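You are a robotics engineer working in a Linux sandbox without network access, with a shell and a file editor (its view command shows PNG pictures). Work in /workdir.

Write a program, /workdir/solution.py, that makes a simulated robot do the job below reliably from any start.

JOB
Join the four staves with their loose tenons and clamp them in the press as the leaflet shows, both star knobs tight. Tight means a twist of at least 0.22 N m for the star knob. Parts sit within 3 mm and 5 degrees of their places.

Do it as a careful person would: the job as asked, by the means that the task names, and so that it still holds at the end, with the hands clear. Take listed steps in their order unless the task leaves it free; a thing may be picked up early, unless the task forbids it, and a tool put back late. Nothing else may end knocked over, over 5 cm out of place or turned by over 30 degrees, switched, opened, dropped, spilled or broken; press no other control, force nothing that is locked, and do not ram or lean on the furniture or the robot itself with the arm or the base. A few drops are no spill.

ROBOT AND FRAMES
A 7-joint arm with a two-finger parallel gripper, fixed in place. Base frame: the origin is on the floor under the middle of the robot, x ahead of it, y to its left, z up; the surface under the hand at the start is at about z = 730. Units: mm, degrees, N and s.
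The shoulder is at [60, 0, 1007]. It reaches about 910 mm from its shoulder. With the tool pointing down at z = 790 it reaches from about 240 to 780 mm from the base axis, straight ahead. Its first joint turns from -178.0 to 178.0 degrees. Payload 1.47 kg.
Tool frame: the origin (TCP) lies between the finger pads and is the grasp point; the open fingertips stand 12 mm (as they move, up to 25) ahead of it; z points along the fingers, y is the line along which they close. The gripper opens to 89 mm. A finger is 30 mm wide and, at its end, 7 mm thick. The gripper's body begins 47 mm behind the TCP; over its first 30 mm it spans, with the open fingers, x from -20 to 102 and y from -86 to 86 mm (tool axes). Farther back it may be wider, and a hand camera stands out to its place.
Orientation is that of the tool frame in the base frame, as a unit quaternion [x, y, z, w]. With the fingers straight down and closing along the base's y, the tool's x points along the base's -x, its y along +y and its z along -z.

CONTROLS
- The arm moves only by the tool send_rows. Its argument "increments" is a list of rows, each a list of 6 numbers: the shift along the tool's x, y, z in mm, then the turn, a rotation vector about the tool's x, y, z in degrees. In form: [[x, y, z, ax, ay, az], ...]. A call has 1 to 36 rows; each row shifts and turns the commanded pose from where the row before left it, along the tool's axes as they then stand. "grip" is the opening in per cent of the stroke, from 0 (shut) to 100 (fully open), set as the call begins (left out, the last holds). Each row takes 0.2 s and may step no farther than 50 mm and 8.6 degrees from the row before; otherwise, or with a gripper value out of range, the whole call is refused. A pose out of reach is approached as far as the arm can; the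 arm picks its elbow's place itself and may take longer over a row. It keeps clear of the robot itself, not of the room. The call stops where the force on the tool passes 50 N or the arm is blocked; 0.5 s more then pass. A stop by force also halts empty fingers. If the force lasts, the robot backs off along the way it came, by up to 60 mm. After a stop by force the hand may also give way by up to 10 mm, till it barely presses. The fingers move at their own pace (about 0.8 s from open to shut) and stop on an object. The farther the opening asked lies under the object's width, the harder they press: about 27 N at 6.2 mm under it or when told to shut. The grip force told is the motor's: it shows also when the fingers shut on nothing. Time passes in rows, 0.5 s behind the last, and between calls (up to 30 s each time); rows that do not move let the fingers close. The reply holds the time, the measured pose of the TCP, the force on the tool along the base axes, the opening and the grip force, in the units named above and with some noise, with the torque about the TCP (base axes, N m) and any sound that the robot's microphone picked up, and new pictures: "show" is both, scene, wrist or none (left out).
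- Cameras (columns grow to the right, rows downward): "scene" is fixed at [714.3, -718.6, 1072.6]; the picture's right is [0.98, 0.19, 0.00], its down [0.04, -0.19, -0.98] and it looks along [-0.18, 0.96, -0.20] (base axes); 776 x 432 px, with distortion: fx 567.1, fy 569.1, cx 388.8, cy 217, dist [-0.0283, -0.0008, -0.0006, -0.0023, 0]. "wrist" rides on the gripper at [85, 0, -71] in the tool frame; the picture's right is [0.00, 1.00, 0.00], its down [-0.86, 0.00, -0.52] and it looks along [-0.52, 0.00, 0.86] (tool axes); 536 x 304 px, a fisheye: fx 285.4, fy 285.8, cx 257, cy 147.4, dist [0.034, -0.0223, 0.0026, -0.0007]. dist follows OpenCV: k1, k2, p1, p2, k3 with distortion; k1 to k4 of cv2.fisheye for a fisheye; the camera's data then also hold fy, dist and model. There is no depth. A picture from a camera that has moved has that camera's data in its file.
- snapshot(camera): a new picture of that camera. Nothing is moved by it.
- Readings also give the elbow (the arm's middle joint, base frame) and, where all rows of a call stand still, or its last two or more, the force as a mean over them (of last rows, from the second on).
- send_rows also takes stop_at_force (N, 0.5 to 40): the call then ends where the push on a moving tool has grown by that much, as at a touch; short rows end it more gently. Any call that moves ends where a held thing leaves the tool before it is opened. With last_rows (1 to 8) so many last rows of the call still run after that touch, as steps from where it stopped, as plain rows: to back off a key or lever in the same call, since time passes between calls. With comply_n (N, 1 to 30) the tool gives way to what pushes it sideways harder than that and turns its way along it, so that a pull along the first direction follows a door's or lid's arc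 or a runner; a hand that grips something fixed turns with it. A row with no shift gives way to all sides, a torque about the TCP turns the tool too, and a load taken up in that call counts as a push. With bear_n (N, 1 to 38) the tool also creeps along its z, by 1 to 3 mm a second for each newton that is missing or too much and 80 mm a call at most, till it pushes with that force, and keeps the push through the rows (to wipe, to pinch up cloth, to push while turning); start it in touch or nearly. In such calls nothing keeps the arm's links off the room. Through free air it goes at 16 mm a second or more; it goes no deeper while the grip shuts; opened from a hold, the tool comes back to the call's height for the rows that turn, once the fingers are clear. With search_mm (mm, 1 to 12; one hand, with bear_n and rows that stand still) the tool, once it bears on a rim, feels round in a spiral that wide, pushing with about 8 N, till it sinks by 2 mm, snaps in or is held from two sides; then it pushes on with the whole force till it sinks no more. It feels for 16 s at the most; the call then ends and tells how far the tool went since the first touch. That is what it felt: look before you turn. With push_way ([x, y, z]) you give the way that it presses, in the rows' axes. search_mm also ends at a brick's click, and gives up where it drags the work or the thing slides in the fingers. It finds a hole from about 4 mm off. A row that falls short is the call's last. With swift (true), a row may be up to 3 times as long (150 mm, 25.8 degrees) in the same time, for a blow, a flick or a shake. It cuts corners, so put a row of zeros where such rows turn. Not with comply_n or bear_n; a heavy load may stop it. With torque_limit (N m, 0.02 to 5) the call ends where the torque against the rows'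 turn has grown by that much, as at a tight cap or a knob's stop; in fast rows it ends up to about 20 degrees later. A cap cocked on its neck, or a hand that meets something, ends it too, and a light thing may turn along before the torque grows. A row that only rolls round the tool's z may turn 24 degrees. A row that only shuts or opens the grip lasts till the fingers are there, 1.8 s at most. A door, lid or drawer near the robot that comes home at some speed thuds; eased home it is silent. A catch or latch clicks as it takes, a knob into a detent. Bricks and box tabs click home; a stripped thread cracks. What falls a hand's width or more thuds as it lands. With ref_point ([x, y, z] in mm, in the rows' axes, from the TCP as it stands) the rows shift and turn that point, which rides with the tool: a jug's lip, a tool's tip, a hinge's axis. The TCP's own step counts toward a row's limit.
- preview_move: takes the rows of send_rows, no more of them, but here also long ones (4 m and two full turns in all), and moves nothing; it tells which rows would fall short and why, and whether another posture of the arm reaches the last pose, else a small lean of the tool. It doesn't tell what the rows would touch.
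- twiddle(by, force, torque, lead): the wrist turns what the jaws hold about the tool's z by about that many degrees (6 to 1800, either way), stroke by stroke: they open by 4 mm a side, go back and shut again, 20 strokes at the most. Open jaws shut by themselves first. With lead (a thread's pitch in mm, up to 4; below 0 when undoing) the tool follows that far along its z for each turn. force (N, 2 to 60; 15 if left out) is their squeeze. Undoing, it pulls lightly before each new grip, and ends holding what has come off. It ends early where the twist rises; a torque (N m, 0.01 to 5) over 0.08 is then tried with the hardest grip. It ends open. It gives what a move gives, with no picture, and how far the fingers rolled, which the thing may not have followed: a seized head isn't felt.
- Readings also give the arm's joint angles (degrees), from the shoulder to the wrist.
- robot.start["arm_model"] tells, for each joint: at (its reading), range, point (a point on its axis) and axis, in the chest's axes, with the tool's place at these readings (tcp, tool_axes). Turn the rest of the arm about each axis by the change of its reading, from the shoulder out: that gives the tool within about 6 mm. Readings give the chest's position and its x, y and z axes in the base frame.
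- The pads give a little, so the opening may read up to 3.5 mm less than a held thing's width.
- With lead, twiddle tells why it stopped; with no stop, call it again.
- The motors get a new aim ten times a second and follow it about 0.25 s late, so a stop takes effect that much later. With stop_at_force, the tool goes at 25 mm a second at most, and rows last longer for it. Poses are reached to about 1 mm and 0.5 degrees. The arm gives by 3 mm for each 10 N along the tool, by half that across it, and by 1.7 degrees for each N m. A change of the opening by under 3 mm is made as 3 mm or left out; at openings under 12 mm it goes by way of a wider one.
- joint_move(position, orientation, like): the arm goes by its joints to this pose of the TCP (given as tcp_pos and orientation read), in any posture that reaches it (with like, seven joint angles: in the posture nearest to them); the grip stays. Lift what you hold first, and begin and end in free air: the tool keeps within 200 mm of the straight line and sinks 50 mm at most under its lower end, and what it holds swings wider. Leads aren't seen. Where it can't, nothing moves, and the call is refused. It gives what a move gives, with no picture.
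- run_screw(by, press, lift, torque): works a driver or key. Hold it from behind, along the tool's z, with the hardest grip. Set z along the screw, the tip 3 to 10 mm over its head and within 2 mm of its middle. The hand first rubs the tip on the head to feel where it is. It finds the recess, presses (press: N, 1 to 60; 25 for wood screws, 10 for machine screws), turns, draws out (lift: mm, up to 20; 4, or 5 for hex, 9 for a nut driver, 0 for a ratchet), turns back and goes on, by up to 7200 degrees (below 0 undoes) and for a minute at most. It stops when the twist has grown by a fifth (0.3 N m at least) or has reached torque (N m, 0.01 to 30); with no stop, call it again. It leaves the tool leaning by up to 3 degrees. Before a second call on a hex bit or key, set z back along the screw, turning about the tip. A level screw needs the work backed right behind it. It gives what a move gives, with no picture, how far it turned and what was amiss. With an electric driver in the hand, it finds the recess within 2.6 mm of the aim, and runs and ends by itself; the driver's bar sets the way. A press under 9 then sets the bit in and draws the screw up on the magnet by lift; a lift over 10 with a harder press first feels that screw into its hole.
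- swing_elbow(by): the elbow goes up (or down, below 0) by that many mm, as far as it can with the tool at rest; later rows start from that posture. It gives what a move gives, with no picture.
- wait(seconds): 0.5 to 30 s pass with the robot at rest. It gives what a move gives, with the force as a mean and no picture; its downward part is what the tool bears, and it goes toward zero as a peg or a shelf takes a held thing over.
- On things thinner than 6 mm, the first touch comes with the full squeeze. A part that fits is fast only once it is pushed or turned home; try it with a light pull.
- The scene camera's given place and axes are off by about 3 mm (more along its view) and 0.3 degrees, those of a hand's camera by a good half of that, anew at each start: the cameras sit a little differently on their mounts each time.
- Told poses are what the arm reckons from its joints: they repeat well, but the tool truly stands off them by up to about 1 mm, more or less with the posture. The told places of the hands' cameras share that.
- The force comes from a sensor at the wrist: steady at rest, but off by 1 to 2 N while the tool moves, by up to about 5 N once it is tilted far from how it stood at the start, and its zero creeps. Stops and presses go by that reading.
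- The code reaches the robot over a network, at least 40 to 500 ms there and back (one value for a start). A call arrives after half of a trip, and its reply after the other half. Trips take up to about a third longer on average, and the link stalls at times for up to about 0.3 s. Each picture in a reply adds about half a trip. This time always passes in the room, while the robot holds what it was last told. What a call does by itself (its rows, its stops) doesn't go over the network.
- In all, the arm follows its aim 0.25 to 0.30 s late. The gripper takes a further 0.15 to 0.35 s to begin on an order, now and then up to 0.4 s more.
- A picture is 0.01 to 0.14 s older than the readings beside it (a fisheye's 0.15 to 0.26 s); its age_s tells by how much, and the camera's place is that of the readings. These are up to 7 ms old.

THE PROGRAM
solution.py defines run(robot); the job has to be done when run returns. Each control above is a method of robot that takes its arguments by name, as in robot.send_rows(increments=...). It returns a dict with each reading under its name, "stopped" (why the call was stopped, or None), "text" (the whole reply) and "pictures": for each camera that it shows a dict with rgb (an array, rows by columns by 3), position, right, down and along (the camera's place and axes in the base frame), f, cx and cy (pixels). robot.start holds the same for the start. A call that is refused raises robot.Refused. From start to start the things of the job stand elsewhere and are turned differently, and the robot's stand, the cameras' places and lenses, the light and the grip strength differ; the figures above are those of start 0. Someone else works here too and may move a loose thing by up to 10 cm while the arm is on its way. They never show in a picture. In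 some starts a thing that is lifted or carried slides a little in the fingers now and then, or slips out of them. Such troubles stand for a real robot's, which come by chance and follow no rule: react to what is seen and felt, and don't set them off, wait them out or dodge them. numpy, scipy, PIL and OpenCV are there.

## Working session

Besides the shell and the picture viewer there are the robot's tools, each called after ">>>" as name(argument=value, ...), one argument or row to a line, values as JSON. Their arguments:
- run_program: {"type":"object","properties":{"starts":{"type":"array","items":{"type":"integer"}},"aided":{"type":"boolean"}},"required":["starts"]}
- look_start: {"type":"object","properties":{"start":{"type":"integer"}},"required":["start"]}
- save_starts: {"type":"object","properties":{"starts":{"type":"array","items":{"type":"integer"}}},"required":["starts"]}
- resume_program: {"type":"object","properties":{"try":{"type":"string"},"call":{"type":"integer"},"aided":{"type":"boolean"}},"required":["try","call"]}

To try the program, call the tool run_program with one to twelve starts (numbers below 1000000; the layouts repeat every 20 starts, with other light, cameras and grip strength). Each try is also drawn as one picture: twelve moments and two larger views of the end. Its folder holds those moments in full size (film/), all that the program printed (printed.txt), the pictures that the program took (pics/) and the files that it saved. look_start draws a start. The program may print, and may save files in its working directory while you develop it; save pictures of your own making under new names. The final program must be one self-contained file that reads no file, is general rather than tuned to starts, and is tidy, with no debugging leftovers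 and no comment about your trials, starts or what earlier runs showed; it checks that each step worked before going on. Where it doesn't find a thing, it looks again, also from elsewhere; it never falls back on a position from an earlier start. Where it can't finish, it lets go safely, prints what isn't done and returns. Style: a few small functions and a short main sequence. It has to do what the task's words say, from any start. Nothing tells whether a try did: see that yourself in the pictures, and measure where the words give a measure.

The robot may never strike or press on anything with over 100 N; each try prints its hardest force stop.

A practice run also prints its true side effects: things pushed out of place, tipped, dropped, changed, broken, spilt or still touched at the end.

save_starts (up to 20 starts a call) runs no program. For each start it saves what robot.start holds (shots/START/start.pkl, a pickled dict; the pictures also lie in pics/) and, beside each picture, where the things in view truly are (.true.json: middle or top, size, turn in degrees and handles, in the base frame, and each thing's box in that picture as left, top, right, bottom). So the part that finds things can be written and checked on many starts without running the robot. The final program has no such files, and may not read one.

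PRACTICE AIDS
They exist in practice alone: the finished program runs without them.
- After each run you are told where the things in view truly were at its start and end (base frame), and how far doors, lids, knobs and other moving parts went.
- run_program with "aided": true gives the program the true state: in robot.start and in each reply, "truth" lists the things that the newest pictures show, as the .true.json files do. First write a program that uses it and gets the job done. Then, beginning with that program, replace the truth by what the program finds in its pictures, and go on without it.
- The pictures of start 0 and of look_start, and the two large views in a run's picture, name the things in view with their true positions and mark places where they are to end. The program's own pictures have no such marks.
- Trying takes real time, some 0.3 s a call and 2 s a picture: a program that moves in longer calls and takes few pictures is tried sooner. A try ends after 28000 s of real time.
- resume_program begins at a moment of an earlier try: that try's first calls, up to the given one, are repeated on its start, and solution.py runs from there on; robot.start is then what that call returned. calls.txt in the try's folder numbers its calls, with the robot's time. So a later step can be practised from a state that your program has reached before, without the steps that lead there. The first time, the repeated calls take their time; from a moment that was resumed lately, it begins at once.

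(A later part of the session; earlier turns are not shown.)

```bash
cd /workdir; cat src/a_*.py src/b_*.py src/c_*.py
```

```text
"""Stack four staves with loose tenons in the panel press; clamp them with bar, spacers and knobs.

Poses are 4x4 matrices in the base frame (mm, degrees). A thing's own frame lies in the middle
of its top face, with x along its length and z up.
"""
from contextlib import suppress
from copy import copy
from dataclasses import dataclass
from functools import cache
from itertools import product
from typing import NamedTuple

import cv2
import numpy as np
from numpy.linalg import inv, norm
from scipy.spatial.transform import Rotation


class Trouble(Exception):
    """A step did not work out."""


def expect(condition, complaint):
    if not condition:
        raise Trouble(complaint)


# ---------------------------------------------------------------- geometry

def rigid(rotation, position):
    pose = np.eye(4)
    pose[:3, :3], pose[:3, 3] = rotation, position
    return pose


def frame(x=0, y=0, z=0, yaw=0, pitch=0, roll=0):
    return rigid(Rotation.from_euler("ZYX", [yaw, pitch, roll], degrees=True).as_matrix(), [x, y, z])


def from_row(row):
    """The pose for a shift and a rotation vector."""
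    return rigid(cv2.Rodrigues(np.radians(row[3:]))[0], row[:3])


def to_row(pose):
    return np.r_[pose[:3, 3], Rotation.from_matrix(pose[:3, :3]).as_rotvec(degrees=True)]


def apply(pose, points):
    return points @ pose[:3, :3].T + pose[:3, 3]


def raised(pose, height):
    return frame(z=height) @ pose


def apart(pose, other):
    return norm((pose - other)[:3, 3])


def unit(vectors):
    return vectors / (norm(vectors, axis=-1, keepdims=True) + 1e-9)


def heading(vector):
    return np.degrees(np.arctan2(vector[1], vector[0]))


def tilt(pose):
    return np.degrees(np.arccos(np.clip(pose[2, 2], -1, 1)))


def lattice(*spans, spacing=9):
    """Points that fill a box, given its span along each axis."""
    return np.array(list(product(*(np.linspace(a, b, 2 + int(abs(b - a) / spacing)) for a, b in spans))))


def rectangle(length, width):
    return np.array([[1, -1], [1, 1], [-1, 1], [-1, -1]]) * [length / 2, width / 2]


def circle(diameter, sides=16, lobes=0):
    angle = np.arange(sides) * 2 * np.pi / sides
    return (diameter / 2 + lobes * np.cos(6 * angle))[:, None] * np.c_[np.cos(angle), np.sin(angle)]


def oblong(length, width):
    end = circle(width, 8)[[6, 7, 0, 1, 2]] + [(length - width) / 2, 0]
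    return np.r_[end, -end]


# ---------------------------------------------------------------- the parts and the job

def prism_edges(outline, wall):
    """Samples on the edges of an upright prism: point, tangent and the normals of both faces."""
    up, samples = np.array([0, 0, 1.0]), []
    corners = np.c_[outline, np.zeros(len(outline))]
    for before, corner, after in zip(np.roll(corners, 1, 0), corners, np.roll(corners, -1, 0)):
        along, count = unit(after - corner), max(1, int(norm(after - corner) ** 0.6))
        side, last_side = np.cross(along, up), np.cross(unit(corner - before), up)
        tops = corner + np.outer((np.arange(count) + 0.8) / (count + 0.6), after - corner)
        samples += [[top, along, up, side if wall else up] for top in tops]
        if wall:
            samples += [[top - wall * up, along, -up, side] for top in tops]
            samples += [[corner - share * wall * up, up, last_side, side] for share in (0.25, 0.5, 0.75)]
    return np.array(samples)


def moved_edges(pose, edges):
    return edges @ pose[:3, :3].T + np.r_[pose[None, :3, 3], np.zeros((3, 3))]


class Shape:
    """A prism with holes in its top and bottom faces.

    colour: log brightness, log red/green and log green/blue, all against those of the mat.
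    wall: how much of the height shows as a side wall. bite: how far the fingers reach down it.
    extras: further solid boxes, as (middle, size).
    """

    def __init__(self, outline, height, colour, holes=(), holes_below=(), wall=None, bite=0, extras=()):
        self.outline, self.height, self.colour, self.bite = outline, height, np.float32(colour), bite
        self.length, self.width = np.ptp(outline, axis=0)
        self.round, self.long = self.length < 1.2 * self.width, self.length > 200
        self.holes, self.holes_below, self.wall = holes, holes_below, wall or height
        self.edges = np.concatenate([prism_edges(outline, self.wall), *(prism_edges(hole, 0) for hole in holes),
                                     *(moved_edges(self.face(2), prism_edges(hole, 0)) for hole in holes_below)])
        self.boxes = [((0, 0, -height / 2), (self.length, self.width, height)), *extras]

    def face(self, quarter):
        """The frame of the top (0), the bottom (2) or a side (1, 3), with z pointing out of it."""
        return frame(z=-self.height / 2, roll=90 * quarter) @ frame(z=(self.height, self.width)[quarter % 2] / 2)

    def joined(self, *others):
        """This shape with others set on it, each given as (shape, pose)."""
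        whole = copy(self)
        for shape, pose in others:
            whole.edges = np.r_[whole.edges, moved_edges(pose, shape.edges)]
            whole.boxes = whole.boxes + [(apply(pose, np.array(middle)), size) for middle, size in shape.boxes]
        return whole

    def points(self):
        return np.r_[self.edges[:, 0], [[0, 0, -self.height]]]


def pair(outline, x):
    return [outline + [x, 0], outline - [x, 0]] if x else []


def stave(height, mortises_above, mortises_below, colour):
    mortise = oblong(20.6, 6.6)
    return Shape(rectangle(228, 18), height, colour, pair(mortise, mortises_above), pair(mortise, mortises_below), bite=22)


def star_knob(colour):
    star = Shape(circle(37, 36, lobes=2.4), 13, colour, [BORE], bite=15)
    knob = star.joined((Shape(circle(18, 12), 10, colour, (), [BORE]), frame(z=-13)))
    knob.height = 23
    return knob


ROD_X, ROD_HEIGHT, BORE = 138, 185, circle(9.4, 8)
RODS_AND_FEET = [((x, 0, ROD_HEIGHT / 2), (8, 8, ROD_HEIGHT)) for x in (-ROD_X, ROD_X)] + [((0, 0, -36), (280, 150, 12))]
SHAPES = {
    "mat": Shape(rectangle(860, 330), 10, (0, 0, 0), extras=[((0, 0, -60), (3000, 3000, 100))]),
    "leaflet": Shape(rectangle(420, 297), 100, (0.7, 0.41, 0.09), wall=0.5, extras=[((0, 0, 0), (420, 297, 8))]),
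    "press": Shape(rectangle(320, 80), 42, (0.63, 0.56, 0.30), [rectangle(228.8, 18.8)], wall=30, extras=RODS_AND_FEET),
    "block": Shape(rectangle(150, 90), 17, (0.53, 0.51, 0.20)),
    "walnut": stave(42, 70, 0, (-0.24, 0.65, 0.22)),
    "maple": stave(34, 45, 70, (0.87, 0.43, 0.17)),
    "cherry": stave(36, 80, 45, (0.06, 0.92, 0.40)),
    "beech": stave(38, 0, 80, (0.58, 0.60, 0.37)),
    "bar": Shape(rectangle(320, 32), 22, (0.35, 0.61, 0.45), *[pair(circle(10.6, 8), ROD_X)] * 2, bite=17),
    "tenon": Shape(oblong(20, 6), 30, (0.34, 0.60, 0.31), bite=12.5),
    "spacer": Shape(circle(24), 10, (0.74, 0.40, 0.07), [BORE], [BORE], bite=7.5),
    "knob": star_knob((-0.58, 0.37, 0.02)),
}
STAVES, EITHER_WAY_UP = {"walnut", "maple", "cherry", "beech"}, {"bar", "tenon", "spacer"}
SOCKETS = [frame(x, y, 18) for x in (-50, 0, 50) for y in (-24, 24)]


@dataclass(eq=False)
class Thing:
    """Something on the table; base is the thing that it sits in or on and moves with."""
    name: str
    pose: np.ndarray
    base: "Thing" = None

    @property
    def shape(self):
        return SHAPES[self.name]


class Step(NamedTuple):
    """A part's top goes to (x, 0, z) in the frame of the press."""
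    part: str
    x: float
    z: float


JOB = [
    Step("walnut", 0, 30), Step("tenon", -70, 45), Step("tenon", 70, 45),
    Step("maple", 0, 64), Step("tenon", -45, 79), Step("tenon", 45, 79),
    Step("cherry", 0, 100), Step("tenon", -80, 115), Step("tenon", 80, 115),
    Step("beech", 0, 138),
    Step("bar", 0, 160),
    Step("spacer", -ROD_X, 170), Step("spacer", ROD_X, 170),
    Step("knob", -ROD_X, 201), Step("knob", ROD_X, 201),
]


# ---------------------------------------------------------------- fitting shapes to pictures

class View:
    """A wrist picture in colours relative to the mat's, with what the hand hides blanked out."""

    def __init__(self, picture, hidden, mount):
        self.lens = picture
        axes = np.transpose([picture[key] for key in ("right", "down", "along")])
        self.camera = rigid(axes, picture["position"]) @ mount
        self.image = cv2.GaussianBlur(picture["rgb"].astype(np.float32), (0, 0), 0.6) + 10
        teal = self.image[..., 1:].min(2) > 1.35 * self.image[..., 0]
        self.shows_mat = teal.mean() > 0.02
        self.image /= np.median(self.image[teal], 0) if self.shows_mat else np.float32([66, 99, 105])
        for points in hidden:
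            hull = cv2.convexHull(np.int32(self.pixels(apply(inv(self.camera), points)).round()))
            cv2.fillConvexPoly(self.image, hull, (np.nan,) * 3)

    def pixels(self, points):
        """Fisheye projection of points given in the camera's frame."""
        angle = np.arctan2(norm(points[..., :2], axis=-1), points[..., 2])
        radius = angle * np.polyval([*self.lens["dist"][3::-1], 1], angle ** 2)
        scale, centre = [self.lens["f"], self.lens["fy"]], [self.lens["cx"], self.lens["cy"]]
        return np.float32(unit(points[..., :2]) * radius[..., None] * scale + centre)

    def sample(self, points):
        return cv2.remap(self.image, self.pixels(points), None, cv2.INTER_LINEAR, borderValue=(np.nan,) * 3)


def strongest_steps(colours, places, reach):
    """For rows of colours sampled at half-pixel places: where each row's edge is, and how clear (0 to 1)."""
    slope = norm(colours[:, 2:] - colours[:, :-2], axis=2)
    before, here, after, places = slope[:, :-2], slope[:, 1:-1], slope[:, 2:], places[2:-2]
    contrast = np.where((here >= before) & (here >= after), here / colours[:, 2:-2].mean(2), 0)
    best = np.arange(len(here)), (contrast / (contrast + 0.15) * np.exp(-0.7 * (places / reach) ** 2)).argmax(1)
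    fraction = np.clip((after - before)[best] / ((2 * here - before - after)[best] + 1e-6), -1, 1)
    return places[best[1]] + fraction / 4, contrast[best] ** 2 / (contrast[best] ** 2 + 0.1 ** 2)


def unblocked(points, eye, boxes):
    """Which points are seen from the eye past all the boxes."""
    middles, sizes = np.array(boxes).transpose(1, 0, 2)[:, :, None]
    ends = [(middles + side * (sizes / 2 - 1) - points) / (eye - points + 1e-9) for side in (-1, 1)]
    return np.all(np.maximum(np.minimum(*ends).max(2), 0) > np.maximum(*ends).min(2), axis=0)


def edge_offsets(view, shape, pose, reach):
    """Search across the visible edges of a thing, whose pose is given in the camera's frame.

    Returns for each sample the offset of the edge in pixels, its clarity, and how that offset
    answers to a small move of the thing (6 values) and of the camera (6 more).
    """
    points, tangents, *faces = shape.edges.transpose(1, 0, 2)
    rays = points - inv(pose)[:3, 3]
    facing = sum((rays * face).sum(1) < 0 for face in faces)
    shown = (facing == 1) | (facing == 2) & (np.abs(tangents[:, 2]) < 0.5)
    if len(shape.boxes) > 1:
        shown &= unblocked(points, inv(pose)[:3, 3], shape.boxes)
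    points, across = points[shown], unit(np.cross(rays, tangents))[shown]
    pixel = norm(rays[shown], axis=1, keepdims=True) / view.lens["f"]
    places = np.arange(-reach - 1, reach + 1.1, 0.5)
    colours = view.sample(apply(pose, points[:, None] + (across * pixel)[:, None] * places[:, None]))
    seen = np.isfinite(colours).all((1, 2))
    turned = across @ pose[:3, :3].T
    answer = np.c_[across, np.radians(np.cross(points, across)),
                   -turned, -np.radians(np.cross(apply(pose, points), turned))] / pixel
    return *strongest_steps(colours[seen], places, reach), answer[seen]


def fit(views, shape, guess, spread, reaches=(6, 4, 3, 2, 2)):
    """Pull a shape's edges onto those in the views.

    spread: how far the guess (6 values) and the camera's mount (6 more, if given) may be off.
    Returns the share of the edges that were met, along both level axes, the pose, and the mount's correction.
    """
    free, change, prior = len(spread), np.zeros(12), np.diag(1 / np.square(spread))
    for reach in reaches:
        pose, mount = guess @ from_row(change[:6]), from_row(change[6:])
        found = [edge_offsets(view, shape, inv(view.camera @ mount) @ pose, reach) for view in views]
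        offset, clarity, answer = (np.concatenate(column) for column in zip(*found))
        answer, step = answer[:, :free], np.zeros(free)
        for width in reach * np.array([1, 0.5, 0.25, 0.2]):
            weighted = answer.T * clarity / (1 + ((offset - answer @ step) / width) ** 2) ** 2
            step = np.linalg.solve(weighted @ answer + prior, weighted @ offset - prior @ change[:free])
        change[:free] += step
    met = clarity * np.exp(-(offset - answer @ step) ** 2)
    level = np.delete(unit(answer[:, :3]) ** 2, np.abs(guess[2, :3]).argmax(), 1)
    share = np.sqrt(np.prod((met @ level + met.sum() / (2 * len(met) + 10)) / (level.sum(0) + 1)))
    return share, guess @ from_row(change[:6]), from_row(change[6:])
```

```bash
cd /workdir; cat src/d_*.py src/e_*.py
```

```text
# ---------------------------------------------------------------- finding things

TABLE_HEIGHT = 730
COLOUR_AXES = np.float32([[1 / 3, 1 / 3, 1 / 3], [1, -1, 0], [0, 1, -1]])


def score_of(entry):
    return entry[0]


def best_of(scored):
    return max(scored, key=score_of)[1]


def room(points, things, upward=4):
    """How far each point stays from the things; a gap above a thing counts `upward` times."""
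    gaps = np.full(len(points), 1e3)
    for thing in things:
        local = apply(inv(thing.pose), points)
        for middle, size in thing.shape.boxes:
            outside = np.maximum(np.abs(local - middle) - np.divide(size, 2), 0) * [1, 1, upward]
            gaps = np.minimum(gaps, norm(outside, axis=1))
    return gaps


def colour_map(views, colour, plane, span, cell):
    """A grid over a rectangle of a plane, and how well the views agree that it has this colour (0 to 1)."""
    points = apply(plane, np.dstack(np.meshgrid(*(np.arange(-side / 2, side / 2, cell) for side in span), [0])))
    total, weights = np.log(0.1) * 0.02, 0.02
    for view in views:
        seen = np.float32(apply(inv(view.camera), points))
        off = (np.log(view.sample(seen)) @ COLOUR_AXES.T - colour) / np.float32([0.25, 0.06, 0.06])
        likeness = np.log(0.1 + np.exp(-0.5 * (off ** 2).sum(2)))
        weight = np.isfinite(likeness) * (400 / norm(seen, axis=2)) ** 4
        total, weights = total + np.nan_to_num(likeness) * weight, weights + weight
    return points, np.float32(np.exp(total / weights) - 0.1)


def stand_out(picture, outline):
    """How far a face of this outline (in cells) would stand out from its surroundings, at each cell."""
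    half = int(np.abs(outline).max()) + 7
    face = np.zeros((2 * half + 1,) * 2, np.float32)
    cv2.fillPoly(face, [np.int32(16 * (outline + half))], 1, shift=4)
    rim = cv2.dilate(face, np.ones((9, 9))) - cv2.dilate(face, np.ones((3, 3)))
    inside, around = (cv2.filter2D(picture, -1, k / k.sum()) for k in (face, rim))
    return inside * (1 - around) ** 2


def spots(views, colour, outline, plane, span, allowed=lambda points: True, cell=3):
    """The likeliest places of a face with this colour and outline in a rectangle of a plane, as (score, pose)."""
    points, picture = colour_map(views, colour, plane, span, cell)
    length, width = np.ptp(outline, axis=0)
    yaws = [0] if length < 1.2 * width else np.arange(0, 180, 3)
    scores = np.array([stand_out(picture, outline @ frame(yaw=-yaw)[:2, :2] / cell) for yaw in yaws])
    best = (scores.max(0).ravel() * allowed(points.reshape(-1, 3))).reshape(picture.shape)
    enough = max(0.05, 0.4 * best.max())
    for _ in range(8):
        score, (column, row) = cv2.minMaxLoc(best)[1::2]
        if score > enough:
            yield score, rigid(plane[:3, :3], points[row, column]) @ frame(yaw=yaws[scores[:, row, column].argmax()])
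        cv2.circle(best, (column, row), int(max(length / 3, 30) / cell), 0, -1)


def ground(points, things):
    """The height of the upright things under each point."""
    heights = np.zeros(len(points))
    for thing in things:
        local = apply(inv(thing.pose), points)
        for middle, size in thing.shape.boxes if tilt(thing.pose) < 5 else ():
            over = np.all(np.abs(local - middle)[:, :2] < np.divide(size[:2], 2) - 2, axis=1)
            heights = np.maximum(heights, over * (thing.pose[2, 3] + middle[2] + size[2] / 2))
    return heights


def set_down(shape, middle, level):
    """The pose of a shape whose middle has this place and turn, once it has sunk onto a level or onto levels per point."""
    pose = middle @ frame(z=shape.height / 2)
    return raised(pose, np.max(level - apply(pose, shape.points())[:, 2]))


def ring_guesses(shape, spot, others):
    """The ways in which a spacer or a knob may rest at a spot: flat, leaning, on its rim or on its back."""
    ways = [(0, 0)] + [(yaw, lean) for yaw in range(0, 360, 30) for lean in (44, 90)]
    phases = {0: (0,), 44: (0,), 90: (0,)}
    if shape is SHAPES["knob"]:
        ways, phases = ways + [(0, 180)], {0: (0, 20, 40), 44: (0, 30), 90: (30,), 180: (0, 20, 40)}
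    levels = np.unique(ground(apply(spot, np.c_[circle(shape.length + 8), np.zeros(16)]), others))
    return [set_down(shape, spot @ frame(yaw=yaw, pitch=lean) @ frame(yaw=phase), level)
            for yaw, lean in ways for phase in phases[lean] for level in levels[:2]]


def bar_guesses(shape, spot, roll, others):
    """The ways in which an oblong thing may rest near a spot: level, or with one end up on something."""
    def on_ground(middle):
        return set_down(shape, middle, ground(apply(middle @ frame(z=shape.height / 2), shape.points()), others))

    leans = np.arange(-15, 16, 1.5) if shape.long and shape.bite else (0,)
    reach = np.array([-8, 0, 8]) * (1 if shape.length > 100 else 0.4)
    return [min((on_ground(spot @ frame(x, 0.6 * y, pitch=lean, roll=roll)) for lean in leans),
                key=lambda pose: pose[2, 3] - pose[2, 2] * shape.height / 2) for x, y in product(reach, reach)]


def lies_flat(pose):
    return np.abs(pose[2, :3]).max() > np.cos(np.radians(1.2))


def refit(views, shape, guess):
    """(share of edges met, pose) of a thing near a guess; what lies flat stays so."""
    up = np.abs(guess[2, :3]).round()
    spread = np.r_[4 - 3.9 * up, 0.001 + 8 * up] if lies_flat(guess) else [4, 4, 4, 6, 6, 8]
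    return fit(views, shape, guess, spread)[:2]


def nearest(views, pose, count=3):
    return sorted(views, key=lambda view: apart(view.camera, pose))[:count]


def find(views, name, others, around=None, lifts=(0,)):
    """(share of edges met, pose) of a thing that is none of the others, anywhere by the mat or around a pose.

    lifts: how far above the mat it may lie.
    """
    shape, mat = SHAPES[name], others[0]
    plane, span = mat.pose @ frame(0, 90, -4), (1200, 660)
    if around is not None:
        plane[:2, 3], span = around[:2, 3], (shape.length + 300,) * 2
    postures = [(0, shape.outline, shape.height)]
    if shape.bite and not shape.round:
        postures.append((90, rectangle(shape.length, shape.height), shape.width))

    def allowed(points):
        free = [room(points + [0, 0, rise], others[1:], 1) > 0.4 * shape.width for rise in (6, 90)]
        free += [norm((points - twin.pose[:3, 3])[:, :2], axis=1) > shape.width for twin in others if twin.name == name]
        return np.all(free, axis=0) & (apply(inv(mat.pose), points)[:, 1] > -200)

    found = [(0, (0, None))]
    for (roll, outline, height), lift in product(postures, lifts):
        for score, spot in spots(views, shape.colour, outline, raised(plane, height + lift), span, allowed):
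            for guess in ring_guesses(shape, spot, others) if shape.round else bar_guesses(shape, spot, roll, others):
                met, pose = refit(nearest(views, spot), shape, guess)
                points = apply(pose, shape.points())
                rests = abs(np.min(points[:, 2] - ground(points, others))) < 3 and lies_flat(guess) == lies_flat(pose)
                if rests and allowed(points.mean(0)[None])[0]:
                    found.append((met * score ** 0.3 * (1 if lies_flat(pose) else 0.9), (met, pose)))
    return best_of(found)


def brightness(view, points):
    """The log brightness of points against the mat's; nan where the view does not show them."""
    return np.log(view.sample(apply(inv(view.camera), points)[None])[0]).mean(1)


def fills_hole(views, tenon):
    """Whether a tenon stands at this pose; if not, its dark hole shows."""
    return any(brightness(view, apply(tenon, np.outer([0, -7, -15], [0, 0, 1]))).min() > -0.18 for view in views)


def darkness_of_holes(views, shape, pose):
    """How well a stave's mortises show where this pose would have them."""
    total = 0
    for view, (quarter, holes) in product(views, ((0, shape.holes), (2, shape.holes_below))):
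        face = pose @ shape.face(quarter)
        for hole in holes:
            points = apply(face, np.r_[hole.mean(0), 0] + np.outer([0, -18, 18], [1, 0, 0]))
            (inside, *beside), ray = brightness(view, points), view.camera[:3, 3] - points[0]
            weight = max(unit(ray) @ face[:3, 2] - 0.2, 0) * (400 / norm(ray)) ** 2
            total += weight * np.nan_to_num(0.82 - np.exp(inside - np.mean(beside)))
    return total


def find_mat(views):
    """The mat, with its y pointing away from the robot."""
    shape, fits = SHAPES["mat"], []
    for _, spot in spots(views, shape.colour, shape.outline, frame(300, 0, TABLE_HEIGHT + shape.height), (1600, 2000), cell=10):
        spot = spot @ frame(yaw=180 * (spot[:2, 1] @ spot[:2, 3] < 0))
        fits += [fit(views, shape, spot @ frame(x, y, yaw=yaw), [15, 15, 0.3, 0.001, 0.001, 3], (12, 8, 5, 3, 2))
                 for x, y, yaw in product((-12, 0, 12), (-8, 8), (-1.5, 1.5))]
    expect(fits, "the mat is not in sight")
    return Thing("mat", best_of(fits))


def find_leaflet(views, mat):
    """The leaflet that leans behind the mat, found by where its paper begins: a list of one thing, or none."""
    shape = SHAPES["leaflet"]
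    points, paper = colour_map(views, shape.colour, mat.pose @ frame(0, 240, -8), (1400, 240), 3)
    strip = cv2.blur(paper, (int(shape.length / 3), 6), borderType=cv2.BORDER_CONSTANT)
    score, (column, row) = cv2.minMaxLoc(strip[6:] - 2 * strip[:-6])[1::2]
    foot = rigid(mat.pose[:3, :3], points[row + 3, column])
    fits = [fit(views, shape, foot @ frame(x, roll=63) @ frame(y=shape.width / 2), [20, 3, 5, 0.3, 0.1, 1], (10, 7, 5, 3, 2))
            for x in range(-30, 31, 15)]
    return [Thing("leaflet", best_of(fits))] if score > 0.08 else []


# ---------------------------------------------------------------- the arm and its hand

SHOULDER = np.array([60, 0, 0])
STROKE = 89
STILL = [0.0] * 6


def fingertip(opening):
    return 25 - 13 * (opening / STROKE) ** 3


@cache
def hand_points(opening):
    """Points that fill the fingers, their links, the gripper's body and the camera, in the tool's frame."""
    gap, tip = opening / 2, fingertip(opening)
    half = [((-15, 15), (gap, gap + 7), (tip - 13, tip)), ((-15, 15), (gap, gap + 14), (-12, tip - 13)),
            ((-15, 15), (gap, gap + 20), (-22, -12)), ((-15, 15), (gap, gap + 32), (-32, -20)),
            ((-15, 15), (0, 52 + 0.39 * opening), (-75, -32)), ((-35, 35), (0, 50), (-150, -45)),
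            ((-56, -35), (0, 18), (-120, -82)), ((72, 108), (0, 18), (-100, -62))]
    points = np.concatenate([lattice(*spans) for spans in half])
    return np.r_[points, points * [1, -1, 1]]


class Arm:
    """The robot, with its latest readings, the pose it was last told, and the part in its hand."""

    def __init__(self, robot):
        self.robot, self.model = robot, {key: np.array(value) for key, value in robot.start["arm_model"].items()}
        self.chest = rigid(np.transpose(robot.start["chest axes"]), robot.start["chest position"])
        self.mount, self.part, self.hold = np.eye(4), None, None
        self.read(robot.start)
        self.aim = self.pose

    def read(self, reply):
        self.pose = rigid(Rotation.from_quat(reply["orientation"]).as_matrix(), reply["tcp_pos"])
        self.opening, self.squeezing = reply["opening"], reply["finger_force"] > 5
        self.angles, self.stopped = np.array(reply["joint angles"]), reply["stopped"] or ""
        if self.stopped:
            self.aim = self.pose
        if self.part and ("left the tool" in self.stopped or self.opening < 3):
            part, self.part = self.part, None
            if norm((self.pose - part.pose)[:2, 3]) > 40:
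                part.pose, part.base = self.pose @ inv(self.hold), None
            raise Trouble(f"the {part.name} slipped out of the fingers")

    def call(self, control, **arguments):
        try:
            self.read(getattr(self.robot, control)(**arguments))
        except self.robot.Refused as refusal:
            self.aim = self.pose
            raise Trouble(f"a move was refused: {refusal}") from refusal

    def load(self):
        """Points that fill the held part, in the tool's frame."""
        return apply(inv(self.hold), self.part.shape.points()) if self.part else np.zeros((0, 3))

    def chain(self, angles):
        """The tool's pose at these joint angles, and a point and the direction of each joint's axis."""
        pose, points, axes = self.chest, [], []
        for point, axis, turn in zip(self.model["point"], self.model["axis"], angles - self.model["at"]):
            points.append(apply(pose, point))
            axes.append(pose[:3, :3] @ axis)
            spin = cv2.Rodrigues(axis * np.radians(turn))[0]
            pose = pose @ rigid(spin, point - spin @ point)
        return pose @ rigid(self.model["tool_axes"].T, self.model["tcp"]), np.array(points), np.array(axes)

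    def solve(self, goal):
        """Joint angles for a pose, with the elbow up and well short of stretched; None if there are none."""
        azimuth = heading(goal[:3, 3] - SHOULDER)
        angles = np.array([azimuth, 10, 0, 100, 0, 60, (azimuth - heading(goal[:, 1]) + 90) % 360 - 180])
        free, (low, high) = [0, 1, 3, 4, 5, 6], self.model["range"].T
        for _ in range(25):
            pose, points, axes = self.chain(angles)
            error = np.r_[(goal - pose)[:3, 3], 200 * cv2.Rodrigues(goal[:3, :3] @ pose[:3, :3].T)[0].ravel()]
            if norm(error) < 0.5:
                angles[6] = (angles[6] + 180) % 360 - 180
                return angles if angles[3] > 36 and np.all((low + 3 < angles) & (angles < high - 3)) else None
            slopes = np.c_[np.cross(axes, pose[:3, 3] - points), 200 * axes][free]
            step = np.degrees(np.linalg.solve(slopes @ slopes.T + 25 * np.eye(6), slopes @ error))
            angles[free] += step * min(1, 20 / np.abs(step).max())
        return None

    def send(self, rows, **options):
        self.call("send_rows", increments=np.array(rows).tolist(), **options)

    def glide(self, *poses, step=50, turn=8, **options):
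        """Go through the poses in straight lines, in one call."""
        rows = []
        for pose in poses:
            change = to_row(inv(self.aim) @ pose)
            count = int(max(norm(change[:3]) / step, norm(change[3:]) / turn)) + 1
            way = [from_row(change * index / count) for index in range(count + 1)]
            rows += [to_row(inv(here) @ there) for here, there in zip(way, way[1:])]
            self.aim = pose
        self.send(rows + [STILL], **options)

    def go(self, *poses, **options):
        """Glide through free air and make sure of the last pose."""
        self.glide(*poses, **options)
        if not self.stopped and apart(self.pose, poses[-1]) > 1.5:
            self.aim = self.pose
            self.glide(poses[-1], **options)
        expect(not self.stopped and apart(self.pose, poses[-1]) < 4, "the hand was held up on its way")

    def swing(self, goal):
        """Go by the joints, high over the table."""
        angles = self.solve(goal)
        expect(angles is not None, "a place is out of reach")
        turn = Rotation.from_matrix(goal[:3, :3]).as_quat()
        self.aim = goal
        self.call("joint_move", position=goal[:3, 3].tolist(), orientation=turn.tolist(), like=angles.tolist())
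        expect(apart(self.pose, goal) < 10, "the arm was held up on its way")

    def grip(self, opening):
        self.send([STILL], grip=min(100, 100 * opening / STROKE))

    def look(self):
        self.call("wait", seconds=0.5)
        finger = lattice((-17, 17), (self.opening / 2 - 1, self.opening / 2 + 22), (-45, fingertip(self.opening) + 2))
        hidden = [apply(self.pose, finger * [1, side, 1]) for side in (1, -1)]
        if self.part:
            hidden.append(apply(self.pose, self.load() * [1, 1.2, 1]))
        return View(self.robot.snapshot(camera="wrist")["pictures"]["wrist"], hidden, self.mount)
```

```bash
cd /workdir; cat src/f_*.py src/g_*.py
```

```text
# ---------------------------------------------------------------- planning grasps

TRAVEL_HEIGHT = 1025
STRAIGHT_LIFT = 60
RELEASE = 14
# The ways to put a part down, as (pitch, roll), the handiest first. From a lean it drops flat.
POSTURES = {"spacer": [(0, 0), (30, 0), (90, 0)], "knob": [(0, 0), (10, 0), (48, 0), (90, 0)],
            "bar": [(0, 0), (0, 51), (0, 90)], "tenon": [(0, 0), (0, 90)], "stave": [(0, 0), (90, 0), (0, 90)]}


class Grasp(NamedTuple):
    """hold is the tool's pose in the frame of the face it comes from; the jaws close along that frame's y."""
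    cost: float
    face: np.ndarray
    hold: np.ndarray
    width: float
    opening: float


@cache
def grasps(shape):
    """The ways to take a part between the fingers, the plainest first."""
    if shape.round:
        faces, leans = product((0, 2), range(0, 360, 30)), (0, 10, -10, 20, -20, 30, -30, 45, 55, 65, 75)
        ways = list(product(leans, (0, 7, -7), (0,), (1, 0.7)))
    elif shape.long:
        faces, leans = product(range(4), (0, 180)), (0, 8, -8, 16, -16, 24, 32, 45)
        ways = list(product(leans, (0, 20, 40), (0, 8, -8), (1,)))
    else:
        faces, leans = [*product((0, 2), (0, 180)), *product((1, 3), (90, 270))], (0, 8, -8, 16, -16, 24, 32, 45, 55, 62)
        ways = list(product(leans, (0, 9), (0,), (1,)))
    found = []
    for quarter, twist in faces:
        face = shape.face(quarter) @ frame(yaw=twist)
        _, width, thickness = np.ptp(apply(inv(face), shape.points()), axis=0).round()
        for lean, shift, roll, depth in ways:
            side = -1 if lean < 0 else 1
            corner = frame(side * max(-2, 15 - abs(lean) / 3) + shift, 0, -min(shape.bite * depth, thickness - 1), roll=roll)
            hold = corner @ frame(pitch=180 + lean) @ frame(15 * side, 0, -fingertip(width))
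            cost = abs(lean) / 4 + 25 * abs(shift) / shape.length + abs(roll) + 20 * (1 - depth)
            cost += 30 * (shape.round and width > shape.width + 2)
            found += [Grasp(cost, face, hold, width, width + 22), Grasp(cost + 4, face, hold, width, width + 11)]
    return sorted(found, key=lambda grasp: grasp.cost)


def settled(face, hold):
    """The tool's pose in the part's frame, once the jaws have centred the part and turned its sides flat."""
    return face @ frame(hold[0, 3], 0, hold[2, 3], pitch=np.degrees(np.arctan2(hold[0, 2], hold[2, 2])))


def alike(part, pose):
    """A pose of a part, and the others that will do as well."""
    sides = [pose, pose @ part.shape.face(2)] if part.name in EITHER_WAY_UP else [pose]
    return [side @ frame(yaw=yaw) for side in sides for yaw in range(0, 360, 30 if part.shape.round else 180)]


def resting_poses(part, things):
    """For each posture of a part, its poses on the freest spots of the mat in easy reach."""
    mat, shape = things[0], part.shape
    places = apply(mat.pose, lattice((-380, 380), (-110, 110), (0, 0), spacing=20)[::2])
    strain = np.abs(norm((places - SHOULDER)[:, :2], axis=1) - 470) / 8
    for pitch, roll in POSTURES.get(part.name, POSTURES["stave"]):
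        poses = []
        for yaw in range(0, 1 if shape.round and not pitch else 360, 30):
            pose = set_down(shape, frame(yaw=heading(mat.pose[:, 0]) + yaw, pitch=pitch, roll=roll), 0)
            points = places[:, None] + apply(pose, shape.points()[::7])
            free = room(points.reshape(-1, 3), things[1:], 1).reshape(len(places), -1).min(1)
            ease = np.where(free > 12, np.minimum(free, 100) - strain, -np.inf)
            poses.append((ease.max(), frame(*places[ease.argmax()]) @ pose))
        poses.sort(key=score_of, reverse=True)
        yield [same for ease, pose in poses if ease > -np.inf for same in alike(part, pose)]


def drawn_in(arm, pose):
    """The pose, moved toward the robot as far as it takes to reach it."""
    inward = unit((SHOULDER - pose[:3, 3])[:2])
    poses = (frame(*inward * shift) @ pose for shift in range(0, 300, 20))
    return next((near for near in poses if arm.solve(near) is not None), pose)


def way_up(arm, tool, load):
    """Poses that lead from the tool's up to where hand and load clear everything on the table."""
    rise = TRAVEL_HEIGHT - apply(tool, np.r_[hand_points(0), load])[:, 2].min()
    heights = np.linspace(STRAIGHT_LIFT, max(rise, STRAIGHT_LIFT), 4)
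    return [raised(tool, STRAIGHT_LIFT)] + [drawn_in(arm, raised(tool, height)) for height in heights[1:]]


def crowding(arm, tool, points, things):
    """How close things come to the arm and to points that ride on the tool; infinite if there is no room."""
    points = apply(tool, points)
    if points[:, 2].min() < TABLE_HEIGHT - 3 or (angles := arm.solve(tool)) is None:
        return np.inf
    joints = arm.chain(angles)[1]
    limbs = np.r_[np.linspace(joints[3], joints[5], 8), np.linspace(joints[6], apply(tool, np.array([0, 0, -247])), 4)]
    from_robot = norm((points - SHOULDER)[:, :2], axis=1).min() - 80
    gap = min(room(points, things).min(), room(limbs, things, 1).min() - 58, from_robot)
    return np.inf if gap < 2 else max(0, 30 / gap - 3) + max(0, 52 - angles[3]) / 4


def awkwardness(arm, tool, opening, part, hold, things):
    """The cost of taking or leaving a part with the tool at a pose, the way up from there included."""
    hand = hand_points(opening)
    cost = crowding(arm, tool, hand, things)
    if cost < np.inf:
        load = apply(inv(hold), part.shape.points())
        first, *rest = way_up(arm, tool, load)
        loaded = hand if part.shape.round or part.name == "bar" else np.r_[hand, load]
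        cost += max(crowding(arm, first, hand, things), *(crowding(arm, pose, loaded, things) for pose in rest))
    return cost


def slants(poses, hold):
    """For each pose of a part, the cost of the tool's slant: it should point down, with its jaws closing level."""
    _, across, down, _ = (np.reshape(poses, (-1, 4, 4))[:, 2] @ hold).T
    lean = np.degrees(np.arccos(np.clip(-down, -1, 1)))
    return np.where((lean < 72) & (np.abs(across) < 0.7), 40 * np.abs(across) + np.maximum(lean - 45, 0), np.inf).round()


def easiest_goal(arm, part, hold, width, goals, things):
    """(cost, pose) of the goal at which a held part is left most easily."""
    best = np.inf, None
    for slant, goal in sorted(zip(slants(goals, hold), goals), key=score_of)[:30]:
        if slant + 0.5 < score_of(best):
            best = min(best, (slant + awkwardness(arm, goal @ hold, width + RELEASE, part, hold, things), goal), key=score_of)
    return best


def easiest_grasp(arm, part, goals, things, limit=120):
    """The grasp with which a part is best taken and brought to one of the goals; None if none costs less than the limit."""
    best = None
    for grasp in grasps(part.shape):
        hold, held = grasp.face @ grasp.hold, settled(grasp.face, grasp.hold)
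        cost, least_more = grasp.cost + slants(part.pose, hold)[0], slants(goals, held).min(initial=np.inf)
        if cost + least_more < limit:
            cost += awkwardness(arm, part.pose @ hold, grasp.opening, part, hold, things)
        if cost + least_more < limit:
            cost += score_of(easiest_goal(arm, part, held, grasp.width, goals, things))
            if cost < limit:
                limit, best = cost, grasp
    return best


# ---------------------------------------------------------------- looking around

LOOSE = ["block", "walnut", "maple", "cherry", "bar", "beech", "spacer", "spacer", "knob", "knob"]
SEEN, SURE = 0.33, 0.55
LIFTS = (0, 22, 44)


def named(things, name):
    return next(thing for thing in things if thing.name == name)


def besides(things, thing):
    return [other for other in things if other is not thing and other.base is not thing]


def place_at(things, thing, pose):
    """Note where a thing is now; what sits in or on it has gone along."""
    riders = [rider for rider in things if rider.base is thing]
    if riders and pose[:3, 0] @ thing.pose[:3, 0] < 0:
        pose = pose @ frame(yaw=180)
    for rider in riders:
        rider.pose = pose @ inv(thing.pose) @ rider.pose
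    thing.pose = pose


def sighting(views, things, thing):
    """(share of edges met, pose) of a thing, with whatever sits on it, near where it is thought to be."""
    riders = [(rider.shape, inv(thing.pose) @ rider.pose) for rider in things if rider.base is thing]
    return refit(views, thing.shape.joined(*riders), thing.pose)


def correct(views, things, thing):
    """Take a thing's exact pose from a close look. Returns whether it was seen where expected."""
    met, pose = sighting(views, things, thing)
    if there := met > SEEN and apart(pose, thing.pose) < 8:
        place_at(things, thing, pose)
    return there


def look_down(arm, azimuth, radius):
    low = frame(*SHOULDER[:2], 900, azimuth) @ frame(np.clip(radius, 330, 610), yaw=-90, pitch=210)
    arm.swing(way_up(arm, low, arm.load())[-1])
    return arm.look()


def sweep(arm, radius):
    """Views along an arc over the table, to both sides as far as the mat goes."""
    views, start = [], heading(arm.pose[:3, 3] - SHOULDER)
    step = -20 if start > 0 else 20
    for azimuths in (np.arange(start, 8 * step, step), np.arange(start - step, -8 * step, -step)):
        for azimuth in azimuths:
            views.append(look_down(arm, azimuth, radius))
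            if not views[-1].shows_mat and any(view.shows_mat for view in views):
                break
    return views


def look_at(arm, pose, sides=(40, -100)):
    """Views of a place from above, taken so far to its sides."""
    offset = pose[:2, 3] - SHOULDER[:2]
    return [look_down(arm, heading(offset) + np.degrees(side / max(330, norm(offset))), norm(offset)) for side in sides]


def seek(arm, name, others, views, met, pose):
    """The pose of a thing, given the best match so far. While in doubt, look closer, then over the whole table."""
    for radius in (560, 400, None):
        if met < SURE and pose is not None:
            views += look_at(arm, pose)
            met, pose = find(views[-2:], name, others, pose, LIFTS)
        if met < SURE and radius:
            views += sweep(arm, radius)
            met, pose = find(views, name, others, None, LIFTS)
    expect(met > SEEN, f"the {name} is nowhere to be seen")
    return pose


def locate(arm, things, thing):
    """Look at a thing where it was, and for it if it has gone. Of a stave, also see which way up it is."""
    others, shape, views = besides(things, thing), thing.shape, look_at(arm, thing.pose)
    match = (0, None) if shape.round else sighting(views, things, thing)
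    if score_of(match) < SURE:
        match = max(match, find(views, thing.name, others, thing.pose), key=score_of)
    pose = seek(arm, thing.name, others, views, *match)
    if thing.name in STAVES:
        if abs(pose[2, 2]) < 0.5:
            views += [view for side in (170, -170) for view in look_at(arm, pose @ frame(z=side), (-30,))]
        if darkness_of_holes(views, shape, pose @ shape.face(2)) > darkness_of_holes(views, shape, pose) + 0.05:
            pose = pose @ shape.face(2)
    place_at(things, thing, pose)
    return views


def calibrate(arm, press):
    """Find how the camera sits on its mount from views of the press from both ends, far and near."""
    views = []
    for end in (press.pose, press.pose @ frame(yaw=180)):
        high, level, low = end @ frame(30, 0, 268, pitch=210), end @ frame(0, 0, 268, pitch=180), end @ frame(0, 0, 100, pitch=180)
        if arm.solve(low) is not None:
            for pose in (high, level):
                arm.swing(drawn_in(arm, pose))
                views.append(arm.look())
            expect(refit(views[-2:], press.shape, press.pose)[0] > SEEN, "the press is not where it was seen")
            arm.go(low)
            views.append(arm.look())
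            arm.go(drawn_in(arm, level))
    met, pose, mount = fit(views, press.shape, press.pose, [5, 5, 2, 0.01, 0.01, 2, 2, 2, 2, 0.2, 0.2, 0.2], (8, 6, 4, 3, 2, 2, 2))
    expect(met > 0.45, "the views of the press do not agree")
    press.pose, arm.mount = pose, mount


def survey(arm, things):
    """Find everything on the table."""
    arm.mount = np.eye(4)
    views = sweep(arm, 500)
    mat = find_mat(views)
    things[:] = [mat, *find_leaflet(views, mat)]
    for name in ["press"] + LOOSE:
        things.append(Thing(name, seek(arm, name, things, views, *find(views, name, things))))
        if name == "press":
            calibrate(arm, things[-1])
            for view in views:
                view.camera = view.camera @ arm.mount
            mat.pose[2, 3] = things[-1].pose[2, 3] - things[-1].shape.height
            mat.pose = refit(views, mat.shape, mat.pose)[1]
    block = named(things, "block")
    things += [Thing("tenon", block.pose @ socket, block) for socket in SOCKETS]


def watch_press(arm, things):
    """See from beside the press, past whatever is in the hand, whether it has been moved."""
    press, poses = named(things, "press"), []
    for end in (press.pose, press.pose @ frame(yaw=180)):
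        aside = -130 * np.sign(end[:2, 1] @ end[:2, 3])
        poses.append(way_up(arm, end @ frame(-70, aside, pitch=180), arm.load())[-1])
    arm.swing(min(poses, key=lambda pose: (arm.solve(pose) is None, -pose[:3, 0] @ arm.pose[:3, 0])))
    met, pose = sighting([arm.look()], things, press)
    if met < SEEN:
        locate(arm, things, press)
    elif apart(pose @ frame(ROD_X), press.pose @ frame(ROD_X)) + apart(pose @ frame(-ROD_X), press.pose @ frame(-ROD_X)) > 7:
        place_at(things, press, pose)
```

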